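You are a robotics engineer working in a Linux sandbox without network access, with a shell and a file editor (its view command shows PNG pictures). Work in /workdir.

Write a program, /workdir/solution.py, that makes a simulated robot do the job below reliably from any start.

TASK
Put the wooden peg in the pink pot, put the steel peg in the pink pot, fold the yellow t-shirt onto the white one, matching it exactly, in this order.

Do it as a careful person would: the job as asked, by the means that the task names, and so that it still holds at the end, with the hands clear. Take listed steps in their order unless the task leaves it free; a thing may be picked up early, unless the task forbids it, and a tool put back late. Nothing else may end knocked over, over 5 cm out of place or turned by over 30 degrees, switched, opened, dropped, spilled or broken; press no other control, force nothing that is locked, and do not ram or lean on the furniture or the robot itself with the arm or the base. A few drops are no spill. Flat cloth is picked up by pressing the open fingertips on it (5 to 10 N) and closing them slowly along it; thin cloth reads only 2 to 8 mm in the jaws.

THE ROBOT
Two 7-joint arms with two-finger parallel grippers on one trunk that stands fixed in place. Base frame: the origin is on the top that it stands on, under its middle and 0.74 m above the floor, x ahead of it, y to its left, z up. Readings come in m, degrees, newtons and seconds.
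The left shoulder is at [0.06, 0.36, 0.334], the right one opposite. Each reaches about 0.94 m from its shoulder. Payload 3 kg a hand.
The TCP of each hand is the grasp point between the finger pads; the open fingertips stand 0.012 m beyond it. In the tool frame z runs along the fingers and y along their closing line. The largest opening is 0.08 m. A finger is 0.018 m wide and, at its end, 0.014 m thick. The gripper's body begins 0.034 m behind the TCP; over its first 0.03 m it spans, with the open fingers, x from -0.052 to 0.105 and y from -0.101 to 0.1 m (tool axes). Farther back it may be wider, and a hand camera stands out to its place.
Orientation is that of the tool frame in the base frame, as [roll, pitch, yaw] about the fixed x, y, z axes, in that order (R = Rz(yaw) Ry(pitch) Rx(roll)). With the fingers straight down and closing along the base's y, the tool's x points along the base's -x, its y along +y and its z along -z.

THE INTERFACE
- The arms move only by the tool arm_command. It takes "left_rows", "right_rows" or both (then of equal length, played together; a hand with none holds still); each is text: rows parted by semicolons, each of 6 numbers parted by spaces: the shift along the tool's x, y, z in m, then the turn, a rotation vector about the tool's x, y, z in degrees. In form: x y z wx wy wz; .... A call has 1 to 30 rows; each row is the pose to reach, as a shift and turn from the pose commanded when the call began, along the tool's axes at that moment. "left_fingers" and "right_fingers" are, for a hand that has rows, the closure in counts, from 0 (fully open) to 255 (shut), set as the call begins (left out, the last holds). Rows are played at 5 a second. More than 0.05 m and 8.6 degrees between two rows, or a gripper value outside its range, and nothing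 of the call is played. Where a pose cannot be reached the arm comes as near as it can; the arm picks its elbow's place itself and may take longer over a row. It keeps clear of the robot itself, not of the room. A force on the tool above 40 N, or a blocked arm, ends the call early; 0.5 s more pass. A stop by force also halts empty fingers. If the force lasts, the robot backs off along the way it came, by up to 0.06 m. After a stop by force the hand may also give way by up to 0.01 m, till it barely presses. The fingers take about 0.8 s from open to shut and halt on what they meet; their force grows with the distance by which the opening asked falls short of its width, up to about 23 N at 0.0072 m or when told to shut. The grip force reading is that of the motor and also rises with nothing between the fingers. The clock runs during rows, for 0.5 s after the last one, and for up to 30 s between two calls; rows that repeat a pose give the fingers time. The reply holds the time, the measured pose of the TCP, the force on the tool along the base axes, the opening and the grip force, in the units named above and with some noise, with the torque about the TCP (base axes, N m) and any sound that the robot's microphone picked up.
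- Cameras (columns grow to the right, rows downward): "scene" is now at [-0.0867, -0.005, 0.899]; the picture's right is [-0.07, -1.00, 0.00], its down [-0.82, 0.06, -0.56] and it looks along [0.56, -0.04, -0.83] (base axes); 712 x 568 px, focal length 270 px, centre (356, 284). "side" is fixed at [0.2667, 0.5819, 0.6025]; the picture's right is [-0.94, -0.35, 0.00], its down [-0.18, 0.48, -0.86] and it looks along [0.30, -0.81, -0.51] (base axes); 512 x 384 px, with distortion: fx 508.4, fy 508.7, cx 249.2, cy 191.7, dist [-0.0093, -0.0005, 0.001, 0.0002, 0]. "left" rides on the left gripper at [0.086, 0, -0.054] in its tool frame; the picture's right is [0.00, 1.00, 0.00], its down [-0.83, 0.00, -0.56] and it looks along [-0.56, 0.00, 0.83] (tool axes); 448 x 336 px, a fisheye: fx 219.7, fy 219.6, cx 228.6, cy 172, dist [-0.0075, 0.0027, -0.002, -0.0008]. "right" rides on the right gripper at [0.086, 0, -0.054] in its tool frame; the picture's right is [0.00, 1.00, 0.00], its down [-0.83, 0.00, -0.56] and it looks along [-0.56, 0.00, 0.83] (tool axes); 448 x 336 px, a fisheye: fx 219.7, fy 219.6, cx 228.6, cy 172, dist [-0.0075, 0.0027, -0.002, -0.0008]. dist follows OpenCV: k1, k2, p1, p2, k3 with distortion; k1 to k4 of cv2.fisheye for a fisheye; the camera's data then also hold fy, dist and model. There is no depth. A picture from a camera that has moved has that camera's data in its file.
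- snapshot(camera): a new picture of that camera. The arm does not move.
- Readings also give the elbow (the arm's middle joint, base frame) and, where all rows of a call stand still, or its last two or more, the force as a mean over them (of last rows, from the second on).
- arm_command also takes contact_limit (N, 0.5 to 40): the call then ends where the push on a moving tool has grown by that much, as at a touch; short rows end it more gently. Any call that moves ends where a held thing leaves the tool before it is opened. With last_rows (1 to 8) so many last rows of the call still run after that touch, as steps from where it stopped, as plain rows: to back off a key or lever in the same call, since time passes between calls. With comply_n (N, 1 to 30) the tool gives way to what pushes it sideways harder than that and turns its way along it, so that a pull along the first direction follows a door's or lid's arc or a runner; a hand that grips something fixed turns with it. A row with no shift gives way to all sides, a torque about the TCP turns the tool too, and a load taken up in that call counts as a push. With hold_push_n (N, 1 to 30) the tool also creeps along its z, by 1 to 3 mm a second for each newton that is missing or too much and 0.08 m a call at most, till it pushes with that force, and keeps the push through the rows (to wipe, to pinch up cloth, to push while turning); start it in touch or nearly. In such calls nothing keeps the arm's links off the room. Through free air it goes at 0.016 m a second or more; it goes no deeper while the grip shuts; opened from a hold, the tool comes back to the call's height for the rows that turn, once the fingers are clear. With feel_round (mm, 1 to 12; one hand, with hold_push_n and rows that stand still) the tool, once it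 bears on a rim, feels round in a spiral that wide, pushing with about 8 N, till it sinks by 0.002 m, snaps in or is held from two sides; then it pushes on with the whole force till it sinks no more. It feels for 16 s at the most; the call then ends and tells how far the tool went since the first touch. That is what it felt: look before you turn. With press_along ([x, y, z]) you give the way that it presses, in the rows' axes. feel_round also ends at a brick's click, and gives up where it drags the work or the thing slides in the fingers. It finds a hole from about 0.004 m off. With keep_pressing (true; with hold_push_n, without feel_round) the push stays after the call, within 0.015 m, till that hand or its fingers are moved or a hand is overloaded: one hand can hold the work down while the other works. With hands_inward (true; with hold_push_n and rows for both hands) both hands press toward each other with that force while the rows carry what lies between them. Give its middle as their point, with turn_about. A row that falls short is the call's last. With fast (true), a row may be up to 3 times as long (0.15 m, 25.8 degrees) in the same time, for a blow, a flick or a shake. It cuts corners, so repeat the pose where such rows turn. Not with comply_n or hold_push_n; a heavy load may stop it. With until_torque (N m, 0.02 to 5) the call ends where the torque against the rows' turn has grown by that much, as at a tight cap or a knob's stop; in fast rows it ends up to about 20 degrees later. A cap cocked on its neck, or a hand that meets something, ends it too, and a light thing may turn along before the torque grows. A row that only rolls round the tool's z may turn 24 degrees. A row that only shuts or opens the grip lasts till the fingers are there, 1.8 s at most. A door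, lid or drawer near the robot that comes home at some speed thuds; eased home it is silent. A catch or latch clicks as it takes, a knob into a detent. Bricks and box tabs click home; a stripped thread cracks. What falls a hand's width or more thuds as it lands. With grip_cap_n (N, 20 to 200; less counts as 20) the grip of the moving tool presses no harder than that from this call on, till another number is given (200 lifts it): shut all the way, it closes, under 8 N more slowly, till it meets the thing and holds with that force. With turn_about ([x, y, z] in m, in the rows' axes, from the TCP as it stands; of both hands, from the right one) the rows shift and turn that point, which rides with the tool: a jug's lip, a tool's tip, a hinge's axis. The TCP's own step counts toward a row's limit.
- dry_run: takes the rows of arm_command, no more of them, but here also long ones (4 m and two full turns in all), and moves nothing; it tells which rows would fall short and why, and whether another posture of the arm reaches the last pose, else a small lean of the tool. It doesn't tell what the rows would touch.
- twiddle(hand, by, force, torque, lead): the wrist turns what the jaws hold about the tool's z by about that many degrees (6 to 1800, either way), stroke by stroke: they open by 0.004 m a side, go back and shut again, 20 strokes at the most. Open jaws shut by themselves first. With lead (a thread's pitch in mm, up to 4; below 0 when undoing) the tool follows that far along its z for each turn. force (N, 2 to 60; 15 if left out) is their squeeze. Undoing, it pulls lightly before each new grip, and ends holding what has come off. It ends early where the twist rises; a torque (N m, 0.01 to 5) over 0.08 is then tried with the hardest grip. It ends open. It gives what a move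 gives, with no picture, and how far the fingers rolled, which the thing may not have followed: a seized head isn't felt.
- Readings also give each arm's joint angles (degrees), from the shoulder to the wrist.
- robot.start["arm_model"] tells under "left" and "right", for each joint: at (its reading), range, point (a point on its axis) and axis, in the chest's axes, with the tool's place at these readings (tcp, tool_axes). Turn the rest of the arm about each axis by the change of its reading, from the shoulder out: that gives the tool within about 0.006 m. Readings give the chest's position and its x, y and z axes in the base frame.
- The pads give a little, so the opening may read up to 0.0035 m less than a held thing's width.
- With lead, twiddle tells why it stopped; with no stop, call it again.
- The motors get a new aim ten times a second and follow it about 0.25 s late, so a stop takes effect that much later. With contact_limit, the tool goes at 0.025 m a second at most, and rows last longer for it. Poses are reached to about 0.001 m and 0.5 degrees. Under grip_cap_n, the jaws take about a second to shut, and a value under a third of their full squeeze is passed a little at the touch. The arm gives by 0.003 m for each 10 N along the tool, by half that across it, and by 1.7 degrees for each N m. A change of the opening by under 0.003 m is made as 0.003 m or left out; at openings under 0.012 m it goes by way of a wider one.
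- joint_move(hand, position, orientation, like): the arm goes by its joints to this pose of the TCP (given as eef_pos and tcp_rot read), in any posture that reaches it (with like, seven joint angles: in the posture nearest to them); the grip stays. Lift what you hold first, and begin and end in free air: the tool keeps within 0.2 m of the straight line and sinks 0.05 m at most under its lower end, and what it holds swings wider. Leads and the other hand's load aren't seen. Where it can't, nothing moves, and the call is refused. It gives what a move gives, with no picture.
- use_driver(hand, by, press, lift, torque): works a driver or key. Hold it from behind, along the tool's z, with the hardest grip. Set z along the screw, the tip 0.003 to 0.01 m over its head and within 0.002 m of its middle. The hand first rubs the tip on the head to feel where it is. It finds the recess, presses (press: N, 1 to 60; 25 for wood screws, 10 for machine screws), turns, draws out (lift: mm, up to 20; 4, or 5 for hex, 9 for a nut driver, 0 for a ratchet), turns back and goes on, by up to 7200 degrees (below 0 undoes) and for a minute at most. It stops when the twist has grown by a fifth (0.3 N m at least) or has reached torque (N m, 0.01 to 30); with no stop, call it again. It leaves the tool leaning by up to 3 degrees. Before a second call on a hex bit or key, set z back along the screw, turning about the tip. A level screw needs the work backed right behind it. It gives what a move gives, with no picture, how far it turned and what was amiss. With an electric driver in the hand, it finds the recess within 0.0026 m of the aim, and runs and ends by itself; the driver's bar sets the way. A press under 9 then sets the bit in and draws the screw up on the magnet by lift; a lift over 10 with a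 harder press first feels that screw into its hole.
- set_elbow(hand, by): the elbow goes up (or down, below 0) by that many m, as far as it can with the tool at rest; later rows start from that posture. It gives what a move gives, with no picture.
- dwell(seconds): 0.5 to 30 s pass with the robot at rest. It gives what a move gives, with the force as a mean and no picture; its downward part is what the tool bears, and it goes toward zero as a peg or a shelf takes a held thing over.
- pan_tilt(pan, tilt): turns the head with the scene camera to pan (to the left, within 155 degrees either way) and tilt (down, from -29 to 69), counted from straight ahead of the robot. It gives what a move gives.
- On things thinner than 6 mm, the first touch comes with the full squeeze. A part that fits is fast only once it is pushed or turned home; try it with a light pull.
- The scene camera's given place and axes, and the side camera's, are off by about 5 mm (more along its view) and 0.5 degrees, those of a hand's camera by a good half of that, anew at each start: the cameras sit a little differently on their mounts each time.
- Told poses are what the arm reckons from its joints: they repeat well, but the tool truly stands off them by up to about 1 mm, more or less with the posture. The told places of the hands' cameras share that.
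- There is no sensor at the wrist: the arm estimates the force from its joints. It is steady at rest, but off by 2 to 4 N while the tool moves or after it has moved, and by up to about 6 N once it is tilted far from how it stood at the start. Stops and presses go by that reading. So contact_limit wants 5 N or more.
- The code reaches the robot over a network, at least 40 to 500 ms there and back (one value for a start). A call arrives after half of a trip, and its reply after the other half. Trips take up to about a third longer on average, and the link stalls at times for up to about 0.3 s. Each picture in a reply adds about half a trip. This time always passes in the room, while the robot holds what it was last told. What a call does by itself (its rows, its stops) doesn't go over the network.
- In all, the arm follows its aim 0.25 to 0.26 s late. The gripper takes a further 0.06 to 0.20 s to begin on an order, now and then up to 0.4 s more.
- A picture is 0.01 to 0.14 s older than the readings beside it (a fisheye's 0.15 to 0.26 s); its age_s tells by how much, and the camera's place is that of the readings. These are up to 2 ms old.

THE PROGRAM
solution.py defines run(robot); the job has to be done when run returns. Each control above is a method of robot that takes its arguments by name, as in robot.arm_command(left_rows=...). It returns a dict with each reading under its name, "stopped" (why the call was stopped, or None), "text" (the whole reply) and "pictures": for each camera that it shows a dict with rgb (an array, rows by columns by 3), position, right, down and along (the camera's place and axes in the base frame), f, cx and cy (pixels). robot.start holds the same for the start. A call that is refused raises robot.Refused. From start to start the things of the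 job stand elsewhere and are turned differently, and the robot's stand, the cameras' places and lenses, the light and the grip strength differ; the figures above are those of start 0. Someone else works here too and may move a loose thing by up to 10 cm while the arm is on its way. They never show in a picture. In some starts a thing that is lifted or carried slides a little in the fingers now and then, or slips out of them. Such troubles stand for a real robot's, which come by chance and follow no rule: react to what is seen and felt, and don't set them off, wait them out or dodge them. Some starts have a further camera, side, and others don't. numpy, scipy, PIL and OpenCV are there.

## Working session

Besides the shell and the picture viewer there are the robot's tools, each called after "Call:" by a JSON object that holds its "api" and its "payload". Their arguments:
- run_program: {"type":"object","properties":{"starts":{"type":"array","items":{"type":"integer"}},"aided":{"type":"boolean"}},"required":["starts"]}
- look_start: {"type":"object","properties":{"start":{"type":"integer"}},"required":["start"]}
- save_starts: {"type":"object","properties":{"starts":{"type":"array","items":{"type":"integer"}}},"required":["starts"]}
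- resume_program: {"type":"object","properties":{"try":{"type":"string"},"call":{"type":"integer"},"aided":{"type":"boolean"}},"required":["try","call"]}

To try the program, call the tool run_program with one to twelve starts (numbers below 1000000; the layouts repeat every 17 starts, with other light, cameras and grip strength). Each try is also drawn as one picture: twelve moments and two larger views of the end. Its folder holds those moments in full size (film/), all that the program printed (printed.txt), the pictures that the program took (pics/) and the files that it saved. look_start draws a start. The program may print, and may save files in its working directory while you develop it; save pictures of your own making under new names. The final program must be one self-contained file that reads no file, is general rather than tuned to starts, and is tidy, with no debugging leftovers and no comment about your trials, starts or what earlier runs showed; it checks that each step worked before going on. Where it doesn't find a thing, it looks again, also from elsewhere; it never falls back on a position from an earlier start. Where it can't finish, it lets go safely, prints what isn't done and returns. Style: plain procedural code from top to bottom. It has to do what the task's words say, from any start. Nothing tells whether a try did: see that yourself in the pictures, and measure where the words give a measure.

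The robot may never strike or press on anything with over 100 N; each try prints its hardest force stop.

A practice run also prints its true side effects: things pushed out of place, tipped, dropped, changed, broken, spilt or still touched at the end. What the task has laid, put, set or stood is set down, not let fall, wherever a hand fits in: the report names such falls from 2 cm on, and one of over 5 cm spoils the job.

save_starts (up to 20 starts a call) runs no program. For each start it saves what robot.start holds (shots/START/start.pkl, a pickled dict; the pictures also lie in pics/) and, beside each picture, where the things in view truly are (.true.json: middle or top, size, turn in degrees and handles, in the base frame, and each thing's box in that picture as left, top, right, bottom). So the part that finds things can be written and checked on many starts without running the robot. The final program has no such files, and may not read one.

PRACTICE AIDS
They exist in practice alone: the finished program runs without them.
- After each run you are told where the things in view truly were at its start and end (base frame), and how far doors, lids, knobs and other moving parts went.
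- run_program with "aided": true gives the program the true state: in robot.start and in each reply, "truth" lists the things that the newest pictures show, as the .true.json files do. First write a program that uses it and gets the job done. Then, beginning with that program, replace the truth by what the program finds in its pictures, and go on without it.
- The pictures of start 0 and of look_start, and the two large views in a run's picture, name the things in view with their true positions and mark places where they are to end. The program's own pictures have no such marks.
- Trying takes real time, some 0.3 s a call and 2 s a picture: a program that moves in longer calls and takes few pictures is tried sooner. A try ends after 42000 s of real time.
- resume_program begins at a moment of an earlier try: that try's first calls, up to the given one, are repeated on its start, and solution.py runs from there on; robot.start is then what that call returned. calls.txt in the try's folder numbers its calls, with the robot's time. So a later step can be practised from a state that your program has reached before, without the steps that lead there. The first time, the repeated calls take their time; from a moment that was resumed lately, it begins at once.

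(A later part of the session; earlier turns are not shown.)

```bash
cd /workdir; cat dev/e_shirt.py
```

```text
# ---------------------------------------------------------------- handling cloth

def see_shirt(place, height=0.57, z=0.005):
    shirt = S["shirt"] = need(search(lambda cam: find_shirt(cam, z), "left", place, height), "the yellow shirt was not found")
    say("see: area %.4f print %.4f" % (shirt["area"], shirt["print"]), truth("yellow"))
    tell("see")
    return shirt


def press_change(hand):
    """The change of height after which a hand presses with about 9 N.
    Near its shoulder the arm is stiff, so there it keeps off the bare table."""
    lowest = TIP - np.interp(distance(S["aim"][hand], SHOULDER[hand]), [0.36, 0.42], [0, 0.002])
    return np.clip(max(measured(hand)[2] - 0.0035, lowest) - S["aim"][hand][2], -0.002, 0.004)


def pinch(edges, into, yaws, opening=0.038, bite=0.022, floor=0.0, scoop=True):
    """Presses the open fingertips on the cloth's edge and closes them along it. True if every hand has cloth."""
    hands = list(edges)
    at = lambda z: {h: [*(edges[h] + unit(into) * (bite - opening / 2)), floor + TIP + z, yaws[h], 0, 0] for h in hands}
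    apart = edges[hands[0]] - edges[hands[-1]]
    wider = unit(heading(apart)) * max(0, 0.14 - np.linalg.norm(apart) / 2) * (len(hands) - 1)
    above = eased({h: pose + np.array([*wider * (1 if h == hands[0] else -1), 0, 0, 0, 0]) for h, pose in at(0.17).items()})
    if not travel(above, opening, 10 if np.linalg.norm(wider) > 0.04 else 32):
        return False
    for attempt in range(3):
        rows = rows_to([at(0.016)], 0.03) if attempt else rows_to([eased(at(0.085), 0.32), at(0.016)])
        play(rows_to([at(0)], 0.008, rows_to([at(0.006)], 0.025, rows)), opening)
        tell("pressed")
        if any(measured(h)[2] > floor + TIP + 0.02 for h in hands):
            if S["reply"]["stopped"]:
                return False
            continue
        shift = {h: np.array([*unit(into) * (opening / 2 - 0.004) * scoop, press_change(h)]) for h in hands}
        say("   change", [shift[h][2] for h in hands])
        if not play(rows_in_place(hands, 4, shift), 0):
            play(rows_in_place(hands, 4), 0)
        tell("shut")
        hands = [h for h in hands if jaws(h) < 0.001]
        if not hands or attempt == 2:
            break
        bite, opening = bite + 0.01, opening + 0.006
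        play(rows_to([shifted(hands, (0, 0), 0.016)], 0.08, rows_in_place(hands, 3)), opening)
    return holding(edges)


def holding(hands):
    return all(0.001 <= jaws(h) < 0.025 for h in hands)


def let_go(hands, wipe=(0, 0), opening=0.04):
    """Opens the jaws, strokes the pinched edge flat and rises."""
    rows = rows_to([shifted(hands, wipe, 0.01)], 0.08, rows_in_place(hands, 4))
    rows = rows_to([eased({h: [*pose[:2], pose[2] + 0.1, pose[3], 0, 0] for h, pose in rows[-1].items()})], after=rows)
    if not play(rows, opening):
        move([shifted(hands, (0, 0), 0.1)], opening)


def carry(legs, speed=0.22):
    """Carries cloth along. True if every hand got to the end with it."""
    move(legs, speed=speed)
    tell("carried")
    return holding(legs[-1]) and all(np.linalg.norm(measured(h)[:3] - pose[:3]) < 0.03 for h, pose in legs[-1].items())


def put_down():
    """Lowers whatever the hands still hold to the table before they open."""
    hands = [h for h in HANDS if holding([h])]
    if hands:
        low = eased({h: [*S["aim"][h][:2], 0.07, S["aim"][h][3], 0, 0] for h in hands if S["aim"][h][2] > 0.07})
        if low and all(S["table"][cells(pose[:2])] for pose in low.values()):
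            move([low], speed=0.12)
    for hand in HANDS:
        if jaws(hand) < 0.03 or S["aim"][hand][2] < 0.1:
            let_go([hand], opening=0.05)


# ---------------------------------------------------------------- laying the shirt flat

def shake(toward):
    """Shakes the hanging shirt out and lets it come to rest."""
    play([shifted(HANDS, unit(toward) * 0.045 * (-1) ** k, 0) for k in range(6)] + [shifted(HANDS, (0, 0), 0)] * 4, fast=True)
    tell("shaken")
    return holding(HANDS)


def spread(points):
    """Takes the two points that are farthest apart, at the end that hung free if there is one,
    draws them taut in the air and lays the shirt down."""
    if S["free end"] is not None:
        along = points @ unit(S["free end"])
        points = points[along > along.max() - 0.35 * np.ptp(along)]
    hull = cv2.convexHull(points.astype(np.float32))[:, 0].astype(float)
    gaps = distance(hull[:, None], hull[None])
    a, b = hull[list(np.unravel_index(gaps.argmax(), gaps.shape))]
    ends = assign(a, b, heading(a - b) + 90)
    across = wrap(heading(ends["left"] - ends["right"]) - 90) + 90
    end, angle = spreading_place(points.mean(0))
    at = lambda s, z, half: pair(end + unit(angle) * s, angle + 90, min(half, SLEEVE_SPAN / 2 - 0.022), z)
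    half = max(gaps.max() / 2 - 0.022, PACKET_GRIP)
    grips = {h: (a + b) / 2 + SIDE[h] * half * unit(across) for h in HANDS}
    if not pinch(grips, across - 90, outward_yaws(across), 0.05, 0.025, scoop=False):
        return None
    if not carry([shifted(HANDS, (0, 0), 0.08), at(-0.28, 0.45, half)]):
        return None
    move([at(-0.28, 0.45, SLEEVE_SPAN)], speed=0.025, contact_limit=8)
    tell("taut")
    half = distance(*map(measured, HANDS)) / 2 - 0.008 * bool(S["reply"]["stopped"])
    if not (carry([at(-0.28, 0.45, half)]) and shake(angle) and carry([at(-0.34, 0.38, half), at(0, 0.035, half)])):
        return None
    let_go(HANDS, unit(angle) * 0.02, 0.05)
    S["shirt"]["middle"], S["free end"] = end - unit(angle) * 0.12, angle + 180
    return "spread"


def print_in_sight():
    """Whether the head's camera sees the print on the shirt that hangs by its hem."""
    cam = snap("scene")
    middle = (S["aim"]["left"] + S["aim"]["right"])[:3] / 2 - [0, 0, 0.3]
    column, row = project(cam, middle).astype(int)
    count = coloured(cam["rgb"], "teal")[max(row - 14, 0):row + 14, max(column - 18, 0):column + 18].sum()
    say("   print pixels", count)
    return count > 12


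def hang_out(hem, faces_right):
    """Hangs the shirt by its hem. Lays it back up for folding or, if it faces the wrong way, aside for the hands to change corners."""
    corners = dict(zip(HANDS, hem["corners"]))
    across = wrap(heading(corners["left"] - corners["right"]) - 90) + 90
    if not -25 < across < 205:
        corners, across = dict(zip(HANDS, hem["corners"][::-1])), wrap(across + 90) + 90
    half = min(HEM_GRIP, distance(*hem["corners"]) / 2) + 0.005
    origin, angle = folding_place()
    at = lambda s, z, tilt=0: pair(origin + unit(angle) * s, angle + 90, half, z, tilt)
    if not pinch({h: corners[h] - SIDE[h] * 0.014 * unit(across) for h in HANDS}, hem["angle"], outward_yaws(across), 0.035, 0.02):
        return None
    if not (carry([shifted(HANDS, unit(hem["angle"]) * 0.08, 0.2), at(0.27, 0.5)]) and shake(angle) and carry([at(0.42, 0.48, 10)], 0.15)):
        return None
    if faces_right or faces_right is None and print_in_sight():
        outcome, legs = "flat", [at(0.42, 0.44, 10), at(0.24, 0.25), at(0.07, 0.07), at(0, 0.025)]
    else:
        start, across = origin + unit(angle) * 0.3, angle + 90
        origin, angle = turning_place()
        at = lambda s, z: pair(origin + unit(angle) * s, angle - 90 + 70 * (z - 0.024), half, z)
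        halfway = pair((start + origin + unit(angle) * 0.2) / 2, (across + angle - 60) / 2, half, 0.48)
        outcome, legs = "aside", [halfway, at(0.3, 0.47), at(0.3, 0.43), at(0.11, 0.24), at(0.165, 0.185), at(0.05, 0.06), at(0, 0.024)]
    if not carry(legs):
        return None
    let_go(HANDS, unit(angle) * -0.02)
    S["shirt"]["middle"], S["free end"] = origin + unit(angle) * 0.2, angle
    return outcome


def lay_flat():
    """Works the shirt until it lies open and back up. Gives it with its frame.
    Small flaws are let pass the more often it was laid, or if it can't be taken up again."""
    outcome, laid, lays, misses = None, False, 0, 0
    for _ in range(12):
        shirt = see_shirt(S["shirt"]["middle"])
        hem = find_hem(shirt)
        origin, angle, length = body_frame(shirt, hem)
        wrong = flaws(shirt, origin, angle, length)
        say("   hem score %.3f length %.3f" % (hem["score"], length), origin.round(3), angle, wrong * 1e4, outcome)
        laid, lays = outcome == "flat" or laid and not outcome, lays + (outcome == "flat")
        is_open = laid and hem["score"] > 0.9 and shirt["area"] > 0.12 and length > SHIRT_LENGTH - 0.035
        back_up = shirt["print"] < 0.0005
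        cramped = min(distance(hem["corners"], SHOULDER[h]).min() for h in HANDS) < 0.28
        if is_open and back_up and np.all(wrong < FLAW_LIMITS * (4.5 if misses or cramped or lays > 2 else (1 + lays) / 2)):
            return shirt, origin, angle, length
        if hem["score"] < 0.85 or shirt["area"] < 0.06 or misses == 2 or outcome == "flat" and lays % 3 == 0:
            outcome = spread(shirt["points"])
        else:
            outcome = hang_out(hem, True if outcome == "aside" else back_up if is_open else None)
        misses = 0 if outcome else misses + 1
        if misses:
            S["free end"] = None
            put_down()
        need(misses < 4, "the shirt could not be taken up")
    raise RuntimeError("the shirt could not be laid flat")


# ---------------------------------------------------------------- folding

def fold_over(edges, goals, toward, end_z, **grip):
    """Pinches the edge points and turns them over onto the goal points."""
    away = {h: edges[h] - edges.get(other(h), SHOULDER[other(h)]) for h in edges}
    cost = lambda h, yaw: 0.1 * (twist_cost(h, yaw, edges[h]) + twist_cost(h, yaw, goals[h])) + unit(yaw) @ unit(heading(away[h]))
    yaws = {h: min((wound(h, toward + turn, edges[h]) for turn in (90, -90)), key=lambda yaw: cost(h, yaw)) for h in edges}
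    if not pinch(edges, toward, yaws, **grip):
        return False
    starts = {h: S["aim"][h] for h in edges}
    ends = {h: goals[h] - unit(toward) * (unit(toward) @ (starts[h][:2] - edges[h]) + 0.004) for h in edges}

    def arc(h, part):
        z = starts[h][2] + (end_z - starts[h][2]) * part + 0.375 * distance(ends[h], starts[h]) * np.sin(np.pi * part)
        return [*(starts[h][:2] + (ends[h] - starts[h][:2]) * (1 - np.cos(np.pi * part)) / 2), z, yaws[h], 0, 0]

    steps = max(8, int(max(distance(goals[h], edges[h]) for h in edges) / 0.028))
    parts = np.insert(np.linspace(0, 1, steps + 1)[1:], -1, 1 - 0.33 / steps)
    ways = [[eased({h: arc(h, part) for h in edges}, nearest) for part in parts] for nearest in (0.345, 0.3, 0.26)]
    done = carry(next(filter(in_reach, ways), ways[0]), 0.245)
    let_go(edges, unit(toward) * 0.02) if done else put_down()
    return done


def fold_sides(shirt, origin, angle, length):
    """Turns each side with its sleeve onto the back, the hem's end a little narrower. Gives the strip, or None."""
    for side in (1, -1):
        for attempt in range(3):
            points = local(shirt["points"], origin, angle) * [1, side]
            hem = np.array([span(points, 0, min(0.13, span(points, 1, 0.025)[1] - 0.02))[0] + 0.016, span(points, 1, 0.025)[1]])
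            sleeve = np.array([length - 0.065, span(points, 1, length - 0.065, 0.004)[1]])
            if attempt and points[:, 1].max() > sleeve[1] + 0.02:
                sleeve = points[np.argmax(points[:, 1] - (points[:, 0] < 0.2))]
            moves = [(placed([s, side * t], origin, angle), placed([s, side * (2 * crease - t)], origin, angle), t - crease)
                     for (s, t), crease in zip((hem, sleeve), CREASES)]
            say("   side", side, hem, sleeve)
            hands = {h: moves[place is not moves[0][0]] for h, place in assign(moves[0][0], moves[1][0], angle + 90).items()}
            hands = {h: job for h, job in hands.items() if job[2] > 0.03}
            if not hands:
                break
            if attempt == 2:
                return None
            if not fold_over({h: job[0] for h, job in hands.items()}, {h: job[1] for h, job in hands.items()}, angle - 90 * side, 0.024):
                put_down()
            shirt = see_shirt(origin + unit(angle) * 0.21, 0.5)
    return shirt


def fold_half(strip, origin, angle):
    """Turns the hem onto the shoulders, a little short of them. Gives the packet, or None."""
    points = local(strip["points"], origin, angle)
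    low, high = (np.mean([span(points, 1, s).mean() for s in stretch]) for stretch in ((0.02, 0.04, 0.06), (0.3, 0.33, 0.36)))
    neck = span(points, 0, high, 0.07)[1]
    edges = {h: placed([span(points, 0, low + SIDE[h] * PACKET_GRIP)[0], low + SIDE[h] * PACKET_GRIP], origin, angle) for h in HANDS}
    goals = {h: placed([neck - 0.012, high + SIDE[h] * PACKET_GRIP], origin, angle) for h in HANDS}
    if not fold_over(edges, goals, angle, 0.032, opening=0.04, bite=0.024, floor=0.002):
        put_down()
    return see_packet(origin + unit(angle) * 0.32, angle)


def see_packet(place, angle, floor=0.0):
    """The folded shirt's outline and rectangle; the heading runs from its fold into it."""
    packet = see_shirt(place, 0.42, floor + 0.015)
    packet["middle"], packet["angle"], packet["size"] = box_of(packet["points"], angle, 15)
    packet["neat"] = np.abs(packet["size"] + BULGE - PILE_SIZE).max() < 0.025 and packet["area"] > 0.88 * np.prod(packet["size"])
    say("   packet", packet["middle"].round(3), packet["angle"], packet["size"].round(3), "fill %.3f" % (packet["area"] / np.prod(packet["size"])), packet["neat"])
    return packet


def fold_shirt():
    """Gives the shirt folded to the pile's size, back up."""
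    for _ in range(2):
        shirt, origin, angle, length = lay_flat()
        packet = fold_sides(shirt, origin, angle, length)
        for _ in range(3 if packet else 0):
            packet = fold_half(packet, origin, angle)
            if P("redo", False) and not S.get("redone"): S["redone"] = True; break  # DEBUG
            if packet["neat"]:
                return packet
            if packet["size"][0] < 0.38 or packet["size"][1] > 0.22:
                break
    raise RuntimeError("the shirt did not fold neatly")


# ---------------------------------------------------------------- stacking

def take_fold(packet, bite, floor=0.0):
    """Pinches the folded shirt near both ends of its fold."""
    middle, angle = packet["middle"], packet["angle"]
    points = local(packet["points"], middle, angle)
    across = wrap(angle, 180) + 90
    edges = [placed([span(points, 0, t)[0], t], middle, angle) for t in (PACKET_GRIP, -PACKET_GRIP)]
    edges = dict(zip(HANDS, sorted(edges, key=lambda edge: -edge @ unit(across))))
    return pinch(edges, angle, outward_yaws(across), bite + 0.021, bite, floor + 0.004)


def has_all_layers():
    """A thin pinch has missed the sides that are folded in, and they would fall open."""
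    return min(map(jaws, HANDS)) > 0.004


def draw_back(packet):
    """Draws the folded shirt along the table to where it is out of the pile's way. Gives its middle and heading there."""
    for _ in range(3):
        fold = packet["middle"] - unit(packet["angle"]) * packet["size"][0] / 2
        place, angle = resting_place(fold, packet["angle"])
        if distance(place, fold) < 0.02:
            return packet["middle"], packet["angle"]
        ends = [pair(place + unit(angle) * 0.012, angle + 90, PACKET_GRIP, z) for z in (0.03, 0.024)]
        drawn = take_fold(packet, 0.03) and carry([shifted(HANDS, unit(packet["angle"]) * -0.02, 0.014), *ends], 0.15)
        let_go(HANDS, unit(angle) * -0.02, 0.045)
        if drawn:
            return place + unit(angle) * 0.11, angle
        packet = see_packet(packet["middle"], packet["angle"])
    raise RuntimeError("the folded shirt could not be drawn out of the pile's way")


def push_pile(pile, goal, tilt):
    """Slides the pile with the open fingertips against the long side of its lowest shirt."""
    way = heading(goal["middle"] - pile["middle"])
    side = np.sign(np.sin(np.radians(pile["angle"] - way)))
    hand = best_hand(S["home"]["middle"])
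    travel({other(hand): parked(other(hand))})

    def at(part, angle, gap, z):
        place = placed([0, side * (PILE_SIZE[1] / 2 + gap)], pile["middle"] + (goal["middle"] - pile["middle"]) * part, angle)
        return {hand: [*place, z, wound(hand, angle + 90 * side, S["home"]["middle"]), -tilt, 0]}

    along = pile["angle"] + np.clip(wrap(way + 90 * side - pile["angle"]), -20, 20)
    z = 0.0165
    travel(at(0, pile["angle"], 0.05, 0.16), 0.08)
    if move([at(0, pile["angle"], 0.042, 0.04)]) and move([at(0, pile["angle"], 0.04, z)], speed=0.06):
        way_there = [at(part, angle, 0.013, z) for part, angle in ((0, pile["angle"]), (0.2, along), (0.8, along))]
        move(way_there + [at(1, goal["angle"], 0.013, z + 0.001)], speed=0.08)
    tell("pushed")
    back = unit(goal["angle"] + 90 * side) * 0.025
    move([shifted([hand], back, 0.006), shifted([hand], 2 * back, 0.15)])


def see_pile(place, about=None):
    return need(search(lambda cam: find_pile(cam, about), S["eye"], place, 0.42), "the pile was not found")


def lay_on(pile, packet):
    """Hangs the pinched shirt by its fold and lays it on the pile, collar first, which turns it front up.
    The hands move on as they open, so that the near fingers push no ridge into it."""
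    ahead, length = unit(pile["angle"]), packet["size"][0]
    hang, touch, end = length - 0.02, -0.134, length / 2 - 0.023
    at = lambda s, z: pair(pile["middle"] + ahead * s, pile["angle"] + 90, PACKET_GRIP, PILE_TOP + TIP + z)
    lift = [eased(shifted(HANDS, unit(packet["angle"]) * s, z)) for s, z in ((0.03, 0.1), (0.11, 0.21), (0.13, 0.27))]
    down = [at(touch, hang), at((touch + end) / 2 + 0.014, hang / 2 + 0.014), at(end - 0.015, 0.035), at(end, 0.016)]
    if carry(lift + [at(touch - 0.02, hang + 0.04)], 0.15) and carry(down, 0.12):
        play(rows_in_place(HANDS, 3, dict.fromkeys(HANDS, np.array([*ahead * 0.013, 0]))), 0.032)
        let_go(HANDS, ahead * 0.025, 0.032)


def matches(packet, pile):
    """Whether the shirt lies front up and square on the pile, neither over its edges nor short of them."""
    low, high = np.percentile(local(packet["points"], pile["middle"], pile["angle"]), [0.05, 99.95], axis=0)
    over = np.concatenate([high, -low]) - np.tile(PILE_SIZE / 2, 2)
    say("   misfit", over.round(3))
    return packet["neat"] and packet["print"] > 0.0005 and over.max() < 0.015 and over.min() > -0.025


def stack(packet):
    """Brings the pile within reach of both hands, lays the shirt on it and pushes it back. True if the shirt matches it."""
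    home = pile = S["home"] = see_pile(S["pile"]["middle"])
    map_room()
    goal = stacking_place(home, SIDE[best_hand(home["middle"])])
    lane = pile_mask(home["middle"], home["angle"]) | pile_mask(goal["middle"], goal["angle"])
    map_room(morph(hull_mask(GRID[lane]), cv2.MORPH_DILATE, 0.015))
    place, angle, floor, bite = *draw_back(packet), 0.0, 0.034
    for _ in range(3):
        if distance(pile["middle"], goal["middle"]) > 0.04:
            push_pile(pile, goal, 15)
            pile = S["away"] = see_pile(goal["middle"], goal["angle"])
            say("   pile", pile, truth("folded white"), truth("folded blue"))
    for tries_left in (3, 2, 1, 0):
        packet = see_packet(place, angle, floor)
        done = floor > 0 and matches(packet, pile)
        if done or floor > 0 and not packet["neat"] or not tries_left:
            break
        if take_fold(packet, bite, floor):
            if has_all_layers() or tries_left == 1:
                lay_on(pile, packet)
                place, angle, floor = pile["middle"], pile["angle"] + 180, PILE_TOP
            else:
                let_go(HANDS, unit(angle) * -0.025, 0.05)
                bite = 0.042
        put_down()
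    snap("side") if "side" in S["robot"].start["pictures"] else None  # DEBUG
    return_pile(pile, packet)
    return done


def return_pile(pile, packet):
    """Pushes the pile back to where it stood. If the shirt covers it, that shows how far it went."""
    home, covered = S["home"], distance(packet["middle"], pile["middle"]) < 0.15
    for _ in range(3):
        if distance(pile["middle"], home["middle"]) < 0.025:
            break
        push_pile(pile, home, 32)
        if covered:
            before, packet = packet, see_packet(home["middle"], home["angle"] + 180, PILE_TOP)
            pile = {"middle": pile["middle"] + packet["middle"] - before["middle"],
                    "angle": pile["angle"] + wrap(packet["angle"] - before["angle"])}
        else:
            pile = see_pile(home["middle"], home["angle"])
        say("   back", pile, home, truth("folded white"), truth("folded blue"))
    S["away"] = distance(pile["middle"], home["middle"]) > 0.045


# ---------------------------------------------------------------- the job

def run(robot):
    S.update(robot=robot, reply=robot.start, moving=[], away=None, table=np.ones(GRID.shape[:2], bool))
    S["aim"], S["free end"] = {hand: measured(hand) for hand in HANDS}, None
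    todo = ["put the wooden peg in the pot", "put the steel peg in the pot", "fold the yellow shirt", "match it to the white one"]
    try:
        cams = survey()
        hand, below = choose_peg_hand(cams), None
        say("survey", hand, S["pile"], S["pot"], len(S["tubs"]), truth("pink"))
        for kind in ("wooden", "steel"):
            if P("redo", False): break  # DEBUG
            below = put_peg(hand, kind, cams, below)
            todo.pop(0)
        if P("pegs_only", False): return  # DEBUG
        map_room(pile_mask(S["pile"]["middle"], S["pile"]["angle"]))
        packet = fold_shirt()
        if P("redo", False): return  # DEBUG
        todo.pop(0)
        need(stack(packet), "the shirt does not lie squarely on the pile")
        todo.pop(0)
    except (RuntimeError, robot.Refused) as trouble:
        say("TROUBLE", trouble, __import__("traceback").format_exc())
        print("Stopped:", trouble)
        put_down()
    travel({hand: parked(hand) for hand in HANDS}, 0.08)
    if S["away"]:
        todo.append("push the pile back to its place")
    print("Not done: " + "; ".join(todo) if todo else "Done.")
    tell("end")
```

```bash
cd /workdir; cat dev/a_base.py | head -90; grep -n "def find_shirt" -A32 dev/b_see.py; grep -n "def find_pile" -A48 dev/b_see.py; grep -n "def box_of" -A16 dev/*.py | head -40; cat dev/z_debug.py; cat dev/build.py; cat dev/ed.py
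```

```text
"""Puts two pegs in a pot, then folds a t-shirt and lays it on a pile of folded ones.

A hand's pose is [x, y, z, yaw, pitch, roll] in the base frame: fingers down, closing along yaw + 90,
the fingertips leaning toward yaw by pitch and to its left by roll. Lengths are in m, angles in degrees.
"""
import cv2
import numpy as np
from scipy import ndimage
from scipy.spatial.transform import Rotation

HANDS = ("left", "right")
SIDE = {"left": 1, "right": -1}
SHOULDER = {"left": np.array([0.06, 0.36]), "right": np.array([0.06, -0.36])}
MAST = np.zeros(2)
CAMERA = np.array([0.086, 0, -0.054])
WRIST = 0.21
TIP = 0.012

POT_RADIUS, POT_TOP = 0.055, 0.051
PEG_SIZE = np.array([0.072, 0.017, 0.016])
CLEAR_PEG = 0.028
PILE_SIZE, PILE_TOP = np.array([0.229, 0.189]), 0.042
PILE_OUTLINE = [(0.108, 0), (0.103, 0.07), (0.09, 0.083), (0, 0.088), (-0.083, 0.09), (-0.094, 0.06), (-0.104, 0.042), (-0.097, 0)]
SHIRT_LENGTH, SHIRT_WIDTH, SLEEVE_SPAN = 0.425, 0.312, 0.452
SHIRT_OUTLINE = [(0, 0.159), (0.255, 0.161), (0.26, 0.195), (0.32, 0.196), (0.378, 0.167), (0.43, 0.05), (0.417, 0)]
FLAW_LIMITS = np.array([0.0008, 0.0006, 0.0045, 0.0017, 0.009])
HEM_GRIP = 0.142
PACKET_GRIP = 0.071
CREASES = (0.081, 0.089)
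BULGE = np.array([0.02, 0.015])

CELL = 0.002
GRID = np.stack(np.meshgrid(np.arange(-0.2, 1.0, CELL), np.arange(-0.9, 1.0, CELL), indexing="ij"), -1)

S = {}


# ---------------------------------------------------------------- geometry

def other(hand):
    return HANDS[1 - HANDS.index(hand)]


def unit(angle):
    return np.array([np.cos(np.radians(angle)), np.sin(np.radians(angle))])


def heading(vector):
    return np.degrees(np.arctan2(vector[1], vector[0]))


def wrap(angle, period=360.0):
    return (angle + period / 2) % period - period / 2


def distance(a, b):
    return np.linalg.norm(np.asarray(a)[..., :2] - np.asarray(b)[..., :2], axis=-1)


def local(points, origin, angle):
    """Points as (along, to the left of) a heading."""
    return (points - origin) @ np.array([unit(angle), unit(angle + 90)]).T


def placed(points, origin, angle):
    return origin + np.asarray(points, float) @ np.array([unit(angle), unit(angle + 90)])


def mirrored(points):
    return [(s, side * t) for s, t in points for side in (1, -1)]


def span(points, axis, at, half=0.006):
    """Least and greatest of one coordinate, among the points whose other one is nearest to a value."""
    off = np.abs(points[:, 1 - axis] - at)
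    values = points[off < off.min() + half, axis]
    return np.array([values.min(), values.max()])


def box_of(points, angle, search):
    """The tightest rectangle near a heading: middle, heading, [length, width]."""
    boxes = [(a, *np.percentile(local(points, 0, a), [1.5, 98.5], axis=0)) for a in angle + np.arange(-search, search + 1.0)]
    angle, low, high = min(boxes, key=lambda box: np.prod(box[2] - box[1]))
    return placed((low + high) / 2, 0, angle), angle, (high - low) / 0.97


def axes(pose):
    return Rotation.from_euler("ZYX", [pose[3], -pose[4], pose[5]], degrees=True).as_matrix() @ np.diag([-1.0, 1.0, -1.0])


75:def find_shirt(cam, z=0.005):
76-    view, clear = top_view(cam, z)
77-    yellow = morph(coloured(view, "yellow") & S["near"], cv2.MORPH_OPEN, 0.002)
78-    for cloth in blobs(yellow, 0.008)[:1]:
79-        whole = ndimage.binary_fill_holes(morph(cloth, cv2.MORPH_CLOSE, 0.004))
80-        if (whole & clear).sum() > 0.9 * whole.sum():
81-            return {"mask": whole, "points": GRID[whole], "middle": GRID[whole].mean(0), "area": whole.sum() * CELL ** 2,
82-                    "print": morph(whole & coloured(view, "teal"), cv2.MORPH_OPEN, 0.002).sum() * CELL ** 2}
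83-
84-
85-def find_table(cams, shirt):
86-    """The surface that the robot stands on: it has the colour found around the shirt, and no picture shows the greener floor there."""
87-    ring = morph(shirt["mask"], cv2.MORPH_DILATE, 0.07) & ~morph(shirt["mask"], cv2.MORPH_DILATE, 0.03)
88-    top, floor = np.zeros((2, *GRID.shape[:2]), bool)
89-    for cam in cams:
90-        view, clear = top_view(cam, 0.0)
91-        if (ring & clear).sum() > 500:
92-            light, green, blue = (tint - np.median(tint[ring & clear]) for tint in tints(view, 2.5))
93-            top |= clear & (np.abs(green) < 0.028) & (np.abs(blue) < 0.16) & (light > -0.7)
94-            floor |= clear & (green > 0.035) & ~coloured(view, "blue", "yellow")
95-    top = top & ~floor | shirt["mask"]
96-    return hull_mask(np.vstack([GRID[blobs(morph(top, cv2.MORPH_OPEN, 0.024), 0)[0]], MAST, *SHOULDER.values()]))
97-
98-
99-def glare(cam):
100-    """The share of the table that a picture shows too bright to tell white cloth from it."""
101-    view, clear = top_view(cam, 0.0)
102-    return (view[clear & S["table"]].max(-1) > 251).mean()
103-
104-
105-def find_tubs(cam):
106-    """Large blue things that stand on the table."""
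107-    view, clear = top_view(cam, 0.07)
168:def find_pile(cam, about=None):
169-    """The white shirt, a little bluer than the table: its middle and the heading away from its collar.
170-    Unless that heading is roughly known, the collar is taken to be the rougher end."""
171-    view, clear = top_view(cam, PILE_TOP - 0.008)
172-    light, _, blue = tints(view, 1.5)
173-    plain = S["table"] & clear & ~feet_mask() & ~morph(coloured(view, "pink", "blue", "yellow"), cv2.MORPH_DILATE, 0.002)
174-    if plain.sum() < 10000:
175-        return None
176-    blue = np.clip(blue - np.percentile(blue[plain], 35), -0.03, 0.12) * plain
177-    contrast = 1.5 * cv2.blur(blue, (80, 80)) - cv2.blur(blue, (170, 170)) / (cv2.blur(plain.astype(np.float32), (170, 170)) + 0.05)
178-    pile = fit_pile(light, GRID[np.unravel_index(np.argmax(np.where(plain, contrast, -1)), plain.shape)], np.arange(0, 180, 3.0))
179-    along, across = cv2.split(local(GRID, pile["middle"], pile["angle"]))
180-    rough = np.hypot(*np.gradient(light))
181-    back, front = (rough[(np.abs(along - s) < 0.03) & (np.abs(across) < 0.05)].mean() for s in (-0.065, 0.065))
182-    backward = front > back if about is None else abs(wrap(pile["angle"] - about)) > 90
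183-    pile = fit_pile(light, pile["middle"], pile["angle"] + 180 * backward + np.arange(-6, 6.1, 0.5))
184-    inside = pile_mask(pile["middle"], pile["angle"])
185-    bluer = blue[inside].mean() - np.median(blue[within(pile["middle"], 0.22) & ~inside & plain])
186-    say("   fit", pile, back / front, plain[inside].mean(), bluer)
187-    return pile if pile["score"] > 0.07 and plain[inside].mean() > 0.8 and bluer > 0.025 else None
188-
189-
190-def find_hem(shirt):
191-    """The end of the outline that is square and as wide as the body: its corners and the heading into the shirt."""
192-    ends = []
193-    for angle in np.arange(0, 360, 2.0):
194-        points = local(shirt["points"][::3], 0, angle)
195-        start = np.percentile(points[:, 0], 0.5)
196-        end = points[points[:, 0] < start + 0.14]
197-        low, high = np.percentile(end[:, 1], [0.5, 99.5])
198-        fill = 3 * len(end) * CELL ** 2 / (0.142 * (high - low + 0.004))
199-        ends.append((fill - 2 * max(0, abs(high - low - SHIRT_WIDTH) - 0.015), angle, start))
200-    score, angle, _ = max(ends)
201-    for _ in range(2):
202-        points = local(shirt["points"], 0, angle)
203-        corners = placed([points[np.argsort(points[:, 0] - 0.8 * side * points[:, 1])[:6]].mean(0) + [-0.003, side * 0.003]
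204-                          for side in (1, -1)], 0, angle)
205-        angle += np.clip(wrap(heading(corners[0] - corners[1]) - 90 - angle), -12, 12)
206-    return {"score": score, "angle": wrap(angle), "corners": corners}
207-
208-
209-def body_frame(shirt, hem):
210-    """The middle of the hem, the heading from there to the collar, and the shirt's length."""
211-    origin, angle = hem["corners"].mean(0), hem["angle"]
212-    for weight in (0, 4):
213-        points = local(shirt["points"], origin, angle)
214-        centre = points[np.abs(points[:, 1]) < max(0.085, np.abs(points[:, 1]).min() + 0.01)]
215-        length = np.percentile(centre[:, 0], 99.9)
216-        neck = (length, np.percentile(centre[centre[:, 0] > length - 0.022, 1], [2, 98]).mean())
dev/a_base.py:80:def box_of(points, angle, search):
dev/a_base.py-81-    """The tightest rectangle near a heading: middle, heading, [length, width]."""
dev/a_base.py-82-    boxes = [(a, *np.percentile(local(points, 0, a), [1.5, 98.5], axis=0)) for a in angle + np.arange(-search, search + 1.0)]
dev/a_base.py-83-    angle, low, high = min(boxes, key=lambda box: np.prod(box[2] - box[1]))
dev/a_base.py-84-    return placed((low + high) / 2, 0, angle), angle, (high - low) / 0.97
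dev/a_base.py-85-
dev/a_base.py-86-
dev/a_base.py-87-def axes(pose):
dev/a_base.py-88-    return Rotation.from_euler("ZYX", [pose[3], -pose[4], pose[5]], degrees=True).as_matrix() @ np.diag([-1.0, 1.0, -1.0])
dev/a_base.py-89-
dev/a_base.py-90-
dev/a_base.py-91-def lean(yaw, toward, angle):
dev/a_base.py-92-    """Pitch and roll that lean the fingertips toward a heading."""
dev/a_base.py-93-    return angle * unit(toward - yaw)
dev/a_base.py-94-
dev/a_base.py-95-
dev/a_base.py-96-def overreach(hand, pose, nearest=0.345):
--
dev/act.py:165:def box_of(points, angle, search=25):
dev/act.py-166-    """The tightest rectangle near a heading: centre, heading, length, width."""
dev/act.py-167-    best = None
dev/act.py-168-    for a in angle + np.arange(-search, search + 0.1, 1.0):
dev/act.py-169-        low, high = np.percentile(local(points, np.zeros(2), a), [1.5, 98.5], axis=0)
dev/act.py-170-        if best is None or np.prod(high - low) < best[0]:
dev/act.py-171-            best = (np.prod(high - low), placed((low + high) / 2, np.zeros(2), a), a, *((high - low) / 0.97))
dev/act.py-172-    return best[1:]
--
dev/dbg.py:80:def box_of(points, angle, search):
dev/dbg.py-81-    """The tightest rectangle near a heading: middle, heading, [length, width]."""
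dev/dbg.py-82-    boxes = [(a, *np.percentile(local(points, 0, a), [1.5, 98.5], axis=0)) for a in angle + np.arange(-search, search + 1.0)]
dev/dbg.py-83-    angle, low, high = min(boxes, key=lambda box: np.prod(box[2] - box[1]))
dev/dbg.py-84-    return placed((low + high) / 2, 0, angle), angle, (high - low) / 0.97
dev/dbg.py-85-
dev/dbg.py-86-
dev/dbg.py-87-def axes(pose):
dev/dbg.py-88-    return Rotation.from_euler("ZYX", [pose[3], -pose[4], pose[5]], degrees=True).as_matrix() @ np.diag([-1.0, 1.0, -1.0])
dev/dbg.py-89-
dev/dbg.py-90-
dev/dbg.py-91-def lean(yaw, toward, angle):
dev/dbg.py-92-    """Pitch and roll that lean the fingertips toward a heading."""


import os, time, pickle
T0 = time.time()
try:
    KEY = int(os.getcwd().split("start")[-1])
except ValueError:
    KEY = -1


def P(name, default):
    return VARIANTS.get(KEY, {}).get(name, VARIANTS.get("all", {}).get(name, default))


def brief(x):
    if isinstance(x, dict):
        return "{" + " ".join("%s:%s" % (k, brief(v)) for k, v in x.items() if k not in ("points", "mask")) + "}"
        return "[" + " ".join(brief(v) for v in x) + "]"
    if isinstance(x, (float, np.floating)):
        return "%.0f" % x if abs(x) > 3 else "%.4f" % x if abs(x) < 0.005 and x else "%.3f" % x
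    return str(x)


def say(*a):
    with open("log.txt", "a") as f:
        print(*map(brief, a), file=f)


def tell(tag=""):
    r = S["reply"]
    say("[%s] t=%.1f real=%.0f" % (tag, r["time_s"], time.time() - T0),
        *["| %s %s F%s w%.4f" % (h[0], " ".join("%.3f" % v if i < 3 else "%.0f" % v for i, v in enumerate(measured(h))), r[h + "_wrist_force"], r[h + "_gripper_width"]) for h in HANDS])


def remarks(reply):
    return [x[:170] for x in reply["text"].split("\n") if not x.startswith(("left_", "right_", "time_s", "chest", "head", "truth"))][:1]


def keep(camera, reply):
    S["snap"] = reply
    S["n"] = S.get("n", 0) + 1
    pickle.dump(dict(cam=reply["pictures"][camera], truth=reply.get("truth"), tag=camera, aim=dict(S["aim"]), t=S["reply"]["time_s"]), open("shot%03d_%s.pkl" % (S["n"], camera), "wb"))
    with open("log.txt", "a") as f:
        f.write("#%d" % S["n"])
    return reply


def truth(name):
    for t in S.get("snap", {}).get("truth", None) or []:
        if t["name"].startswith(name):
            return {k: v for k, v in t.items() if k not in ("box", "size", "foot_top_z", "name", "corners")}


def trace(reply):
    with open("joints.txt", "a") as f:
        print("%.1f" % reply["time_s"], *["| %s %s q %s" % (h[0], " ".join("%.3f" % v if i < 3 else "%.0f" % v for i, v in enumerate(measured(h))), " ".join("%.0f" % v for v in reply[h + "_joint angles"])) for h in HANDS], file=f)
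"""build.py 'VARIANTS dict' -> solution.py with logging;  build.py final -> without."""
import sys,re,ast
src="".join(open('/workdir/dev/'+f).read() for f in ('a_base.py','b_see.py','c_plan.py','d_pegs.py','e_shirt.py'))
if sys.argv[1]=='final':
    src="".join(l for l in src.splitlines(True) if not re.match(r'\s*(say|tell)\(',l) and '# DEBUG' not in l)
    src=re.sub(r'\bP\("\w+", ([^()]+)\)',r'\1',src)
    src=src.replace('keep(camera, S["robot"].snapshot(camera=camera))','S["robot"].snapshot(camera=camera)')
else:
    src+=open('/workdir/dev/z_debug.py').read()+"\n\nVARIANTS = "+sys.argv[1]+"\n"
ast.parse(src); open('/workdir/solution.py','w').write(src)
def sub(path, old, new, n=1):
    t=open(path).read(); assert t.count(old)>=1, (path, old); assert n==0 or t.count(old)==n, (path, old, t.count(old)); open(path,'w').write(t.replace(old,new))
A,B,C,D,E=['/workdir/dev/'+f for f in ('a_base.py','b_see.py','c_plan.py','d_pegs.py','e_shirt.py')]
```

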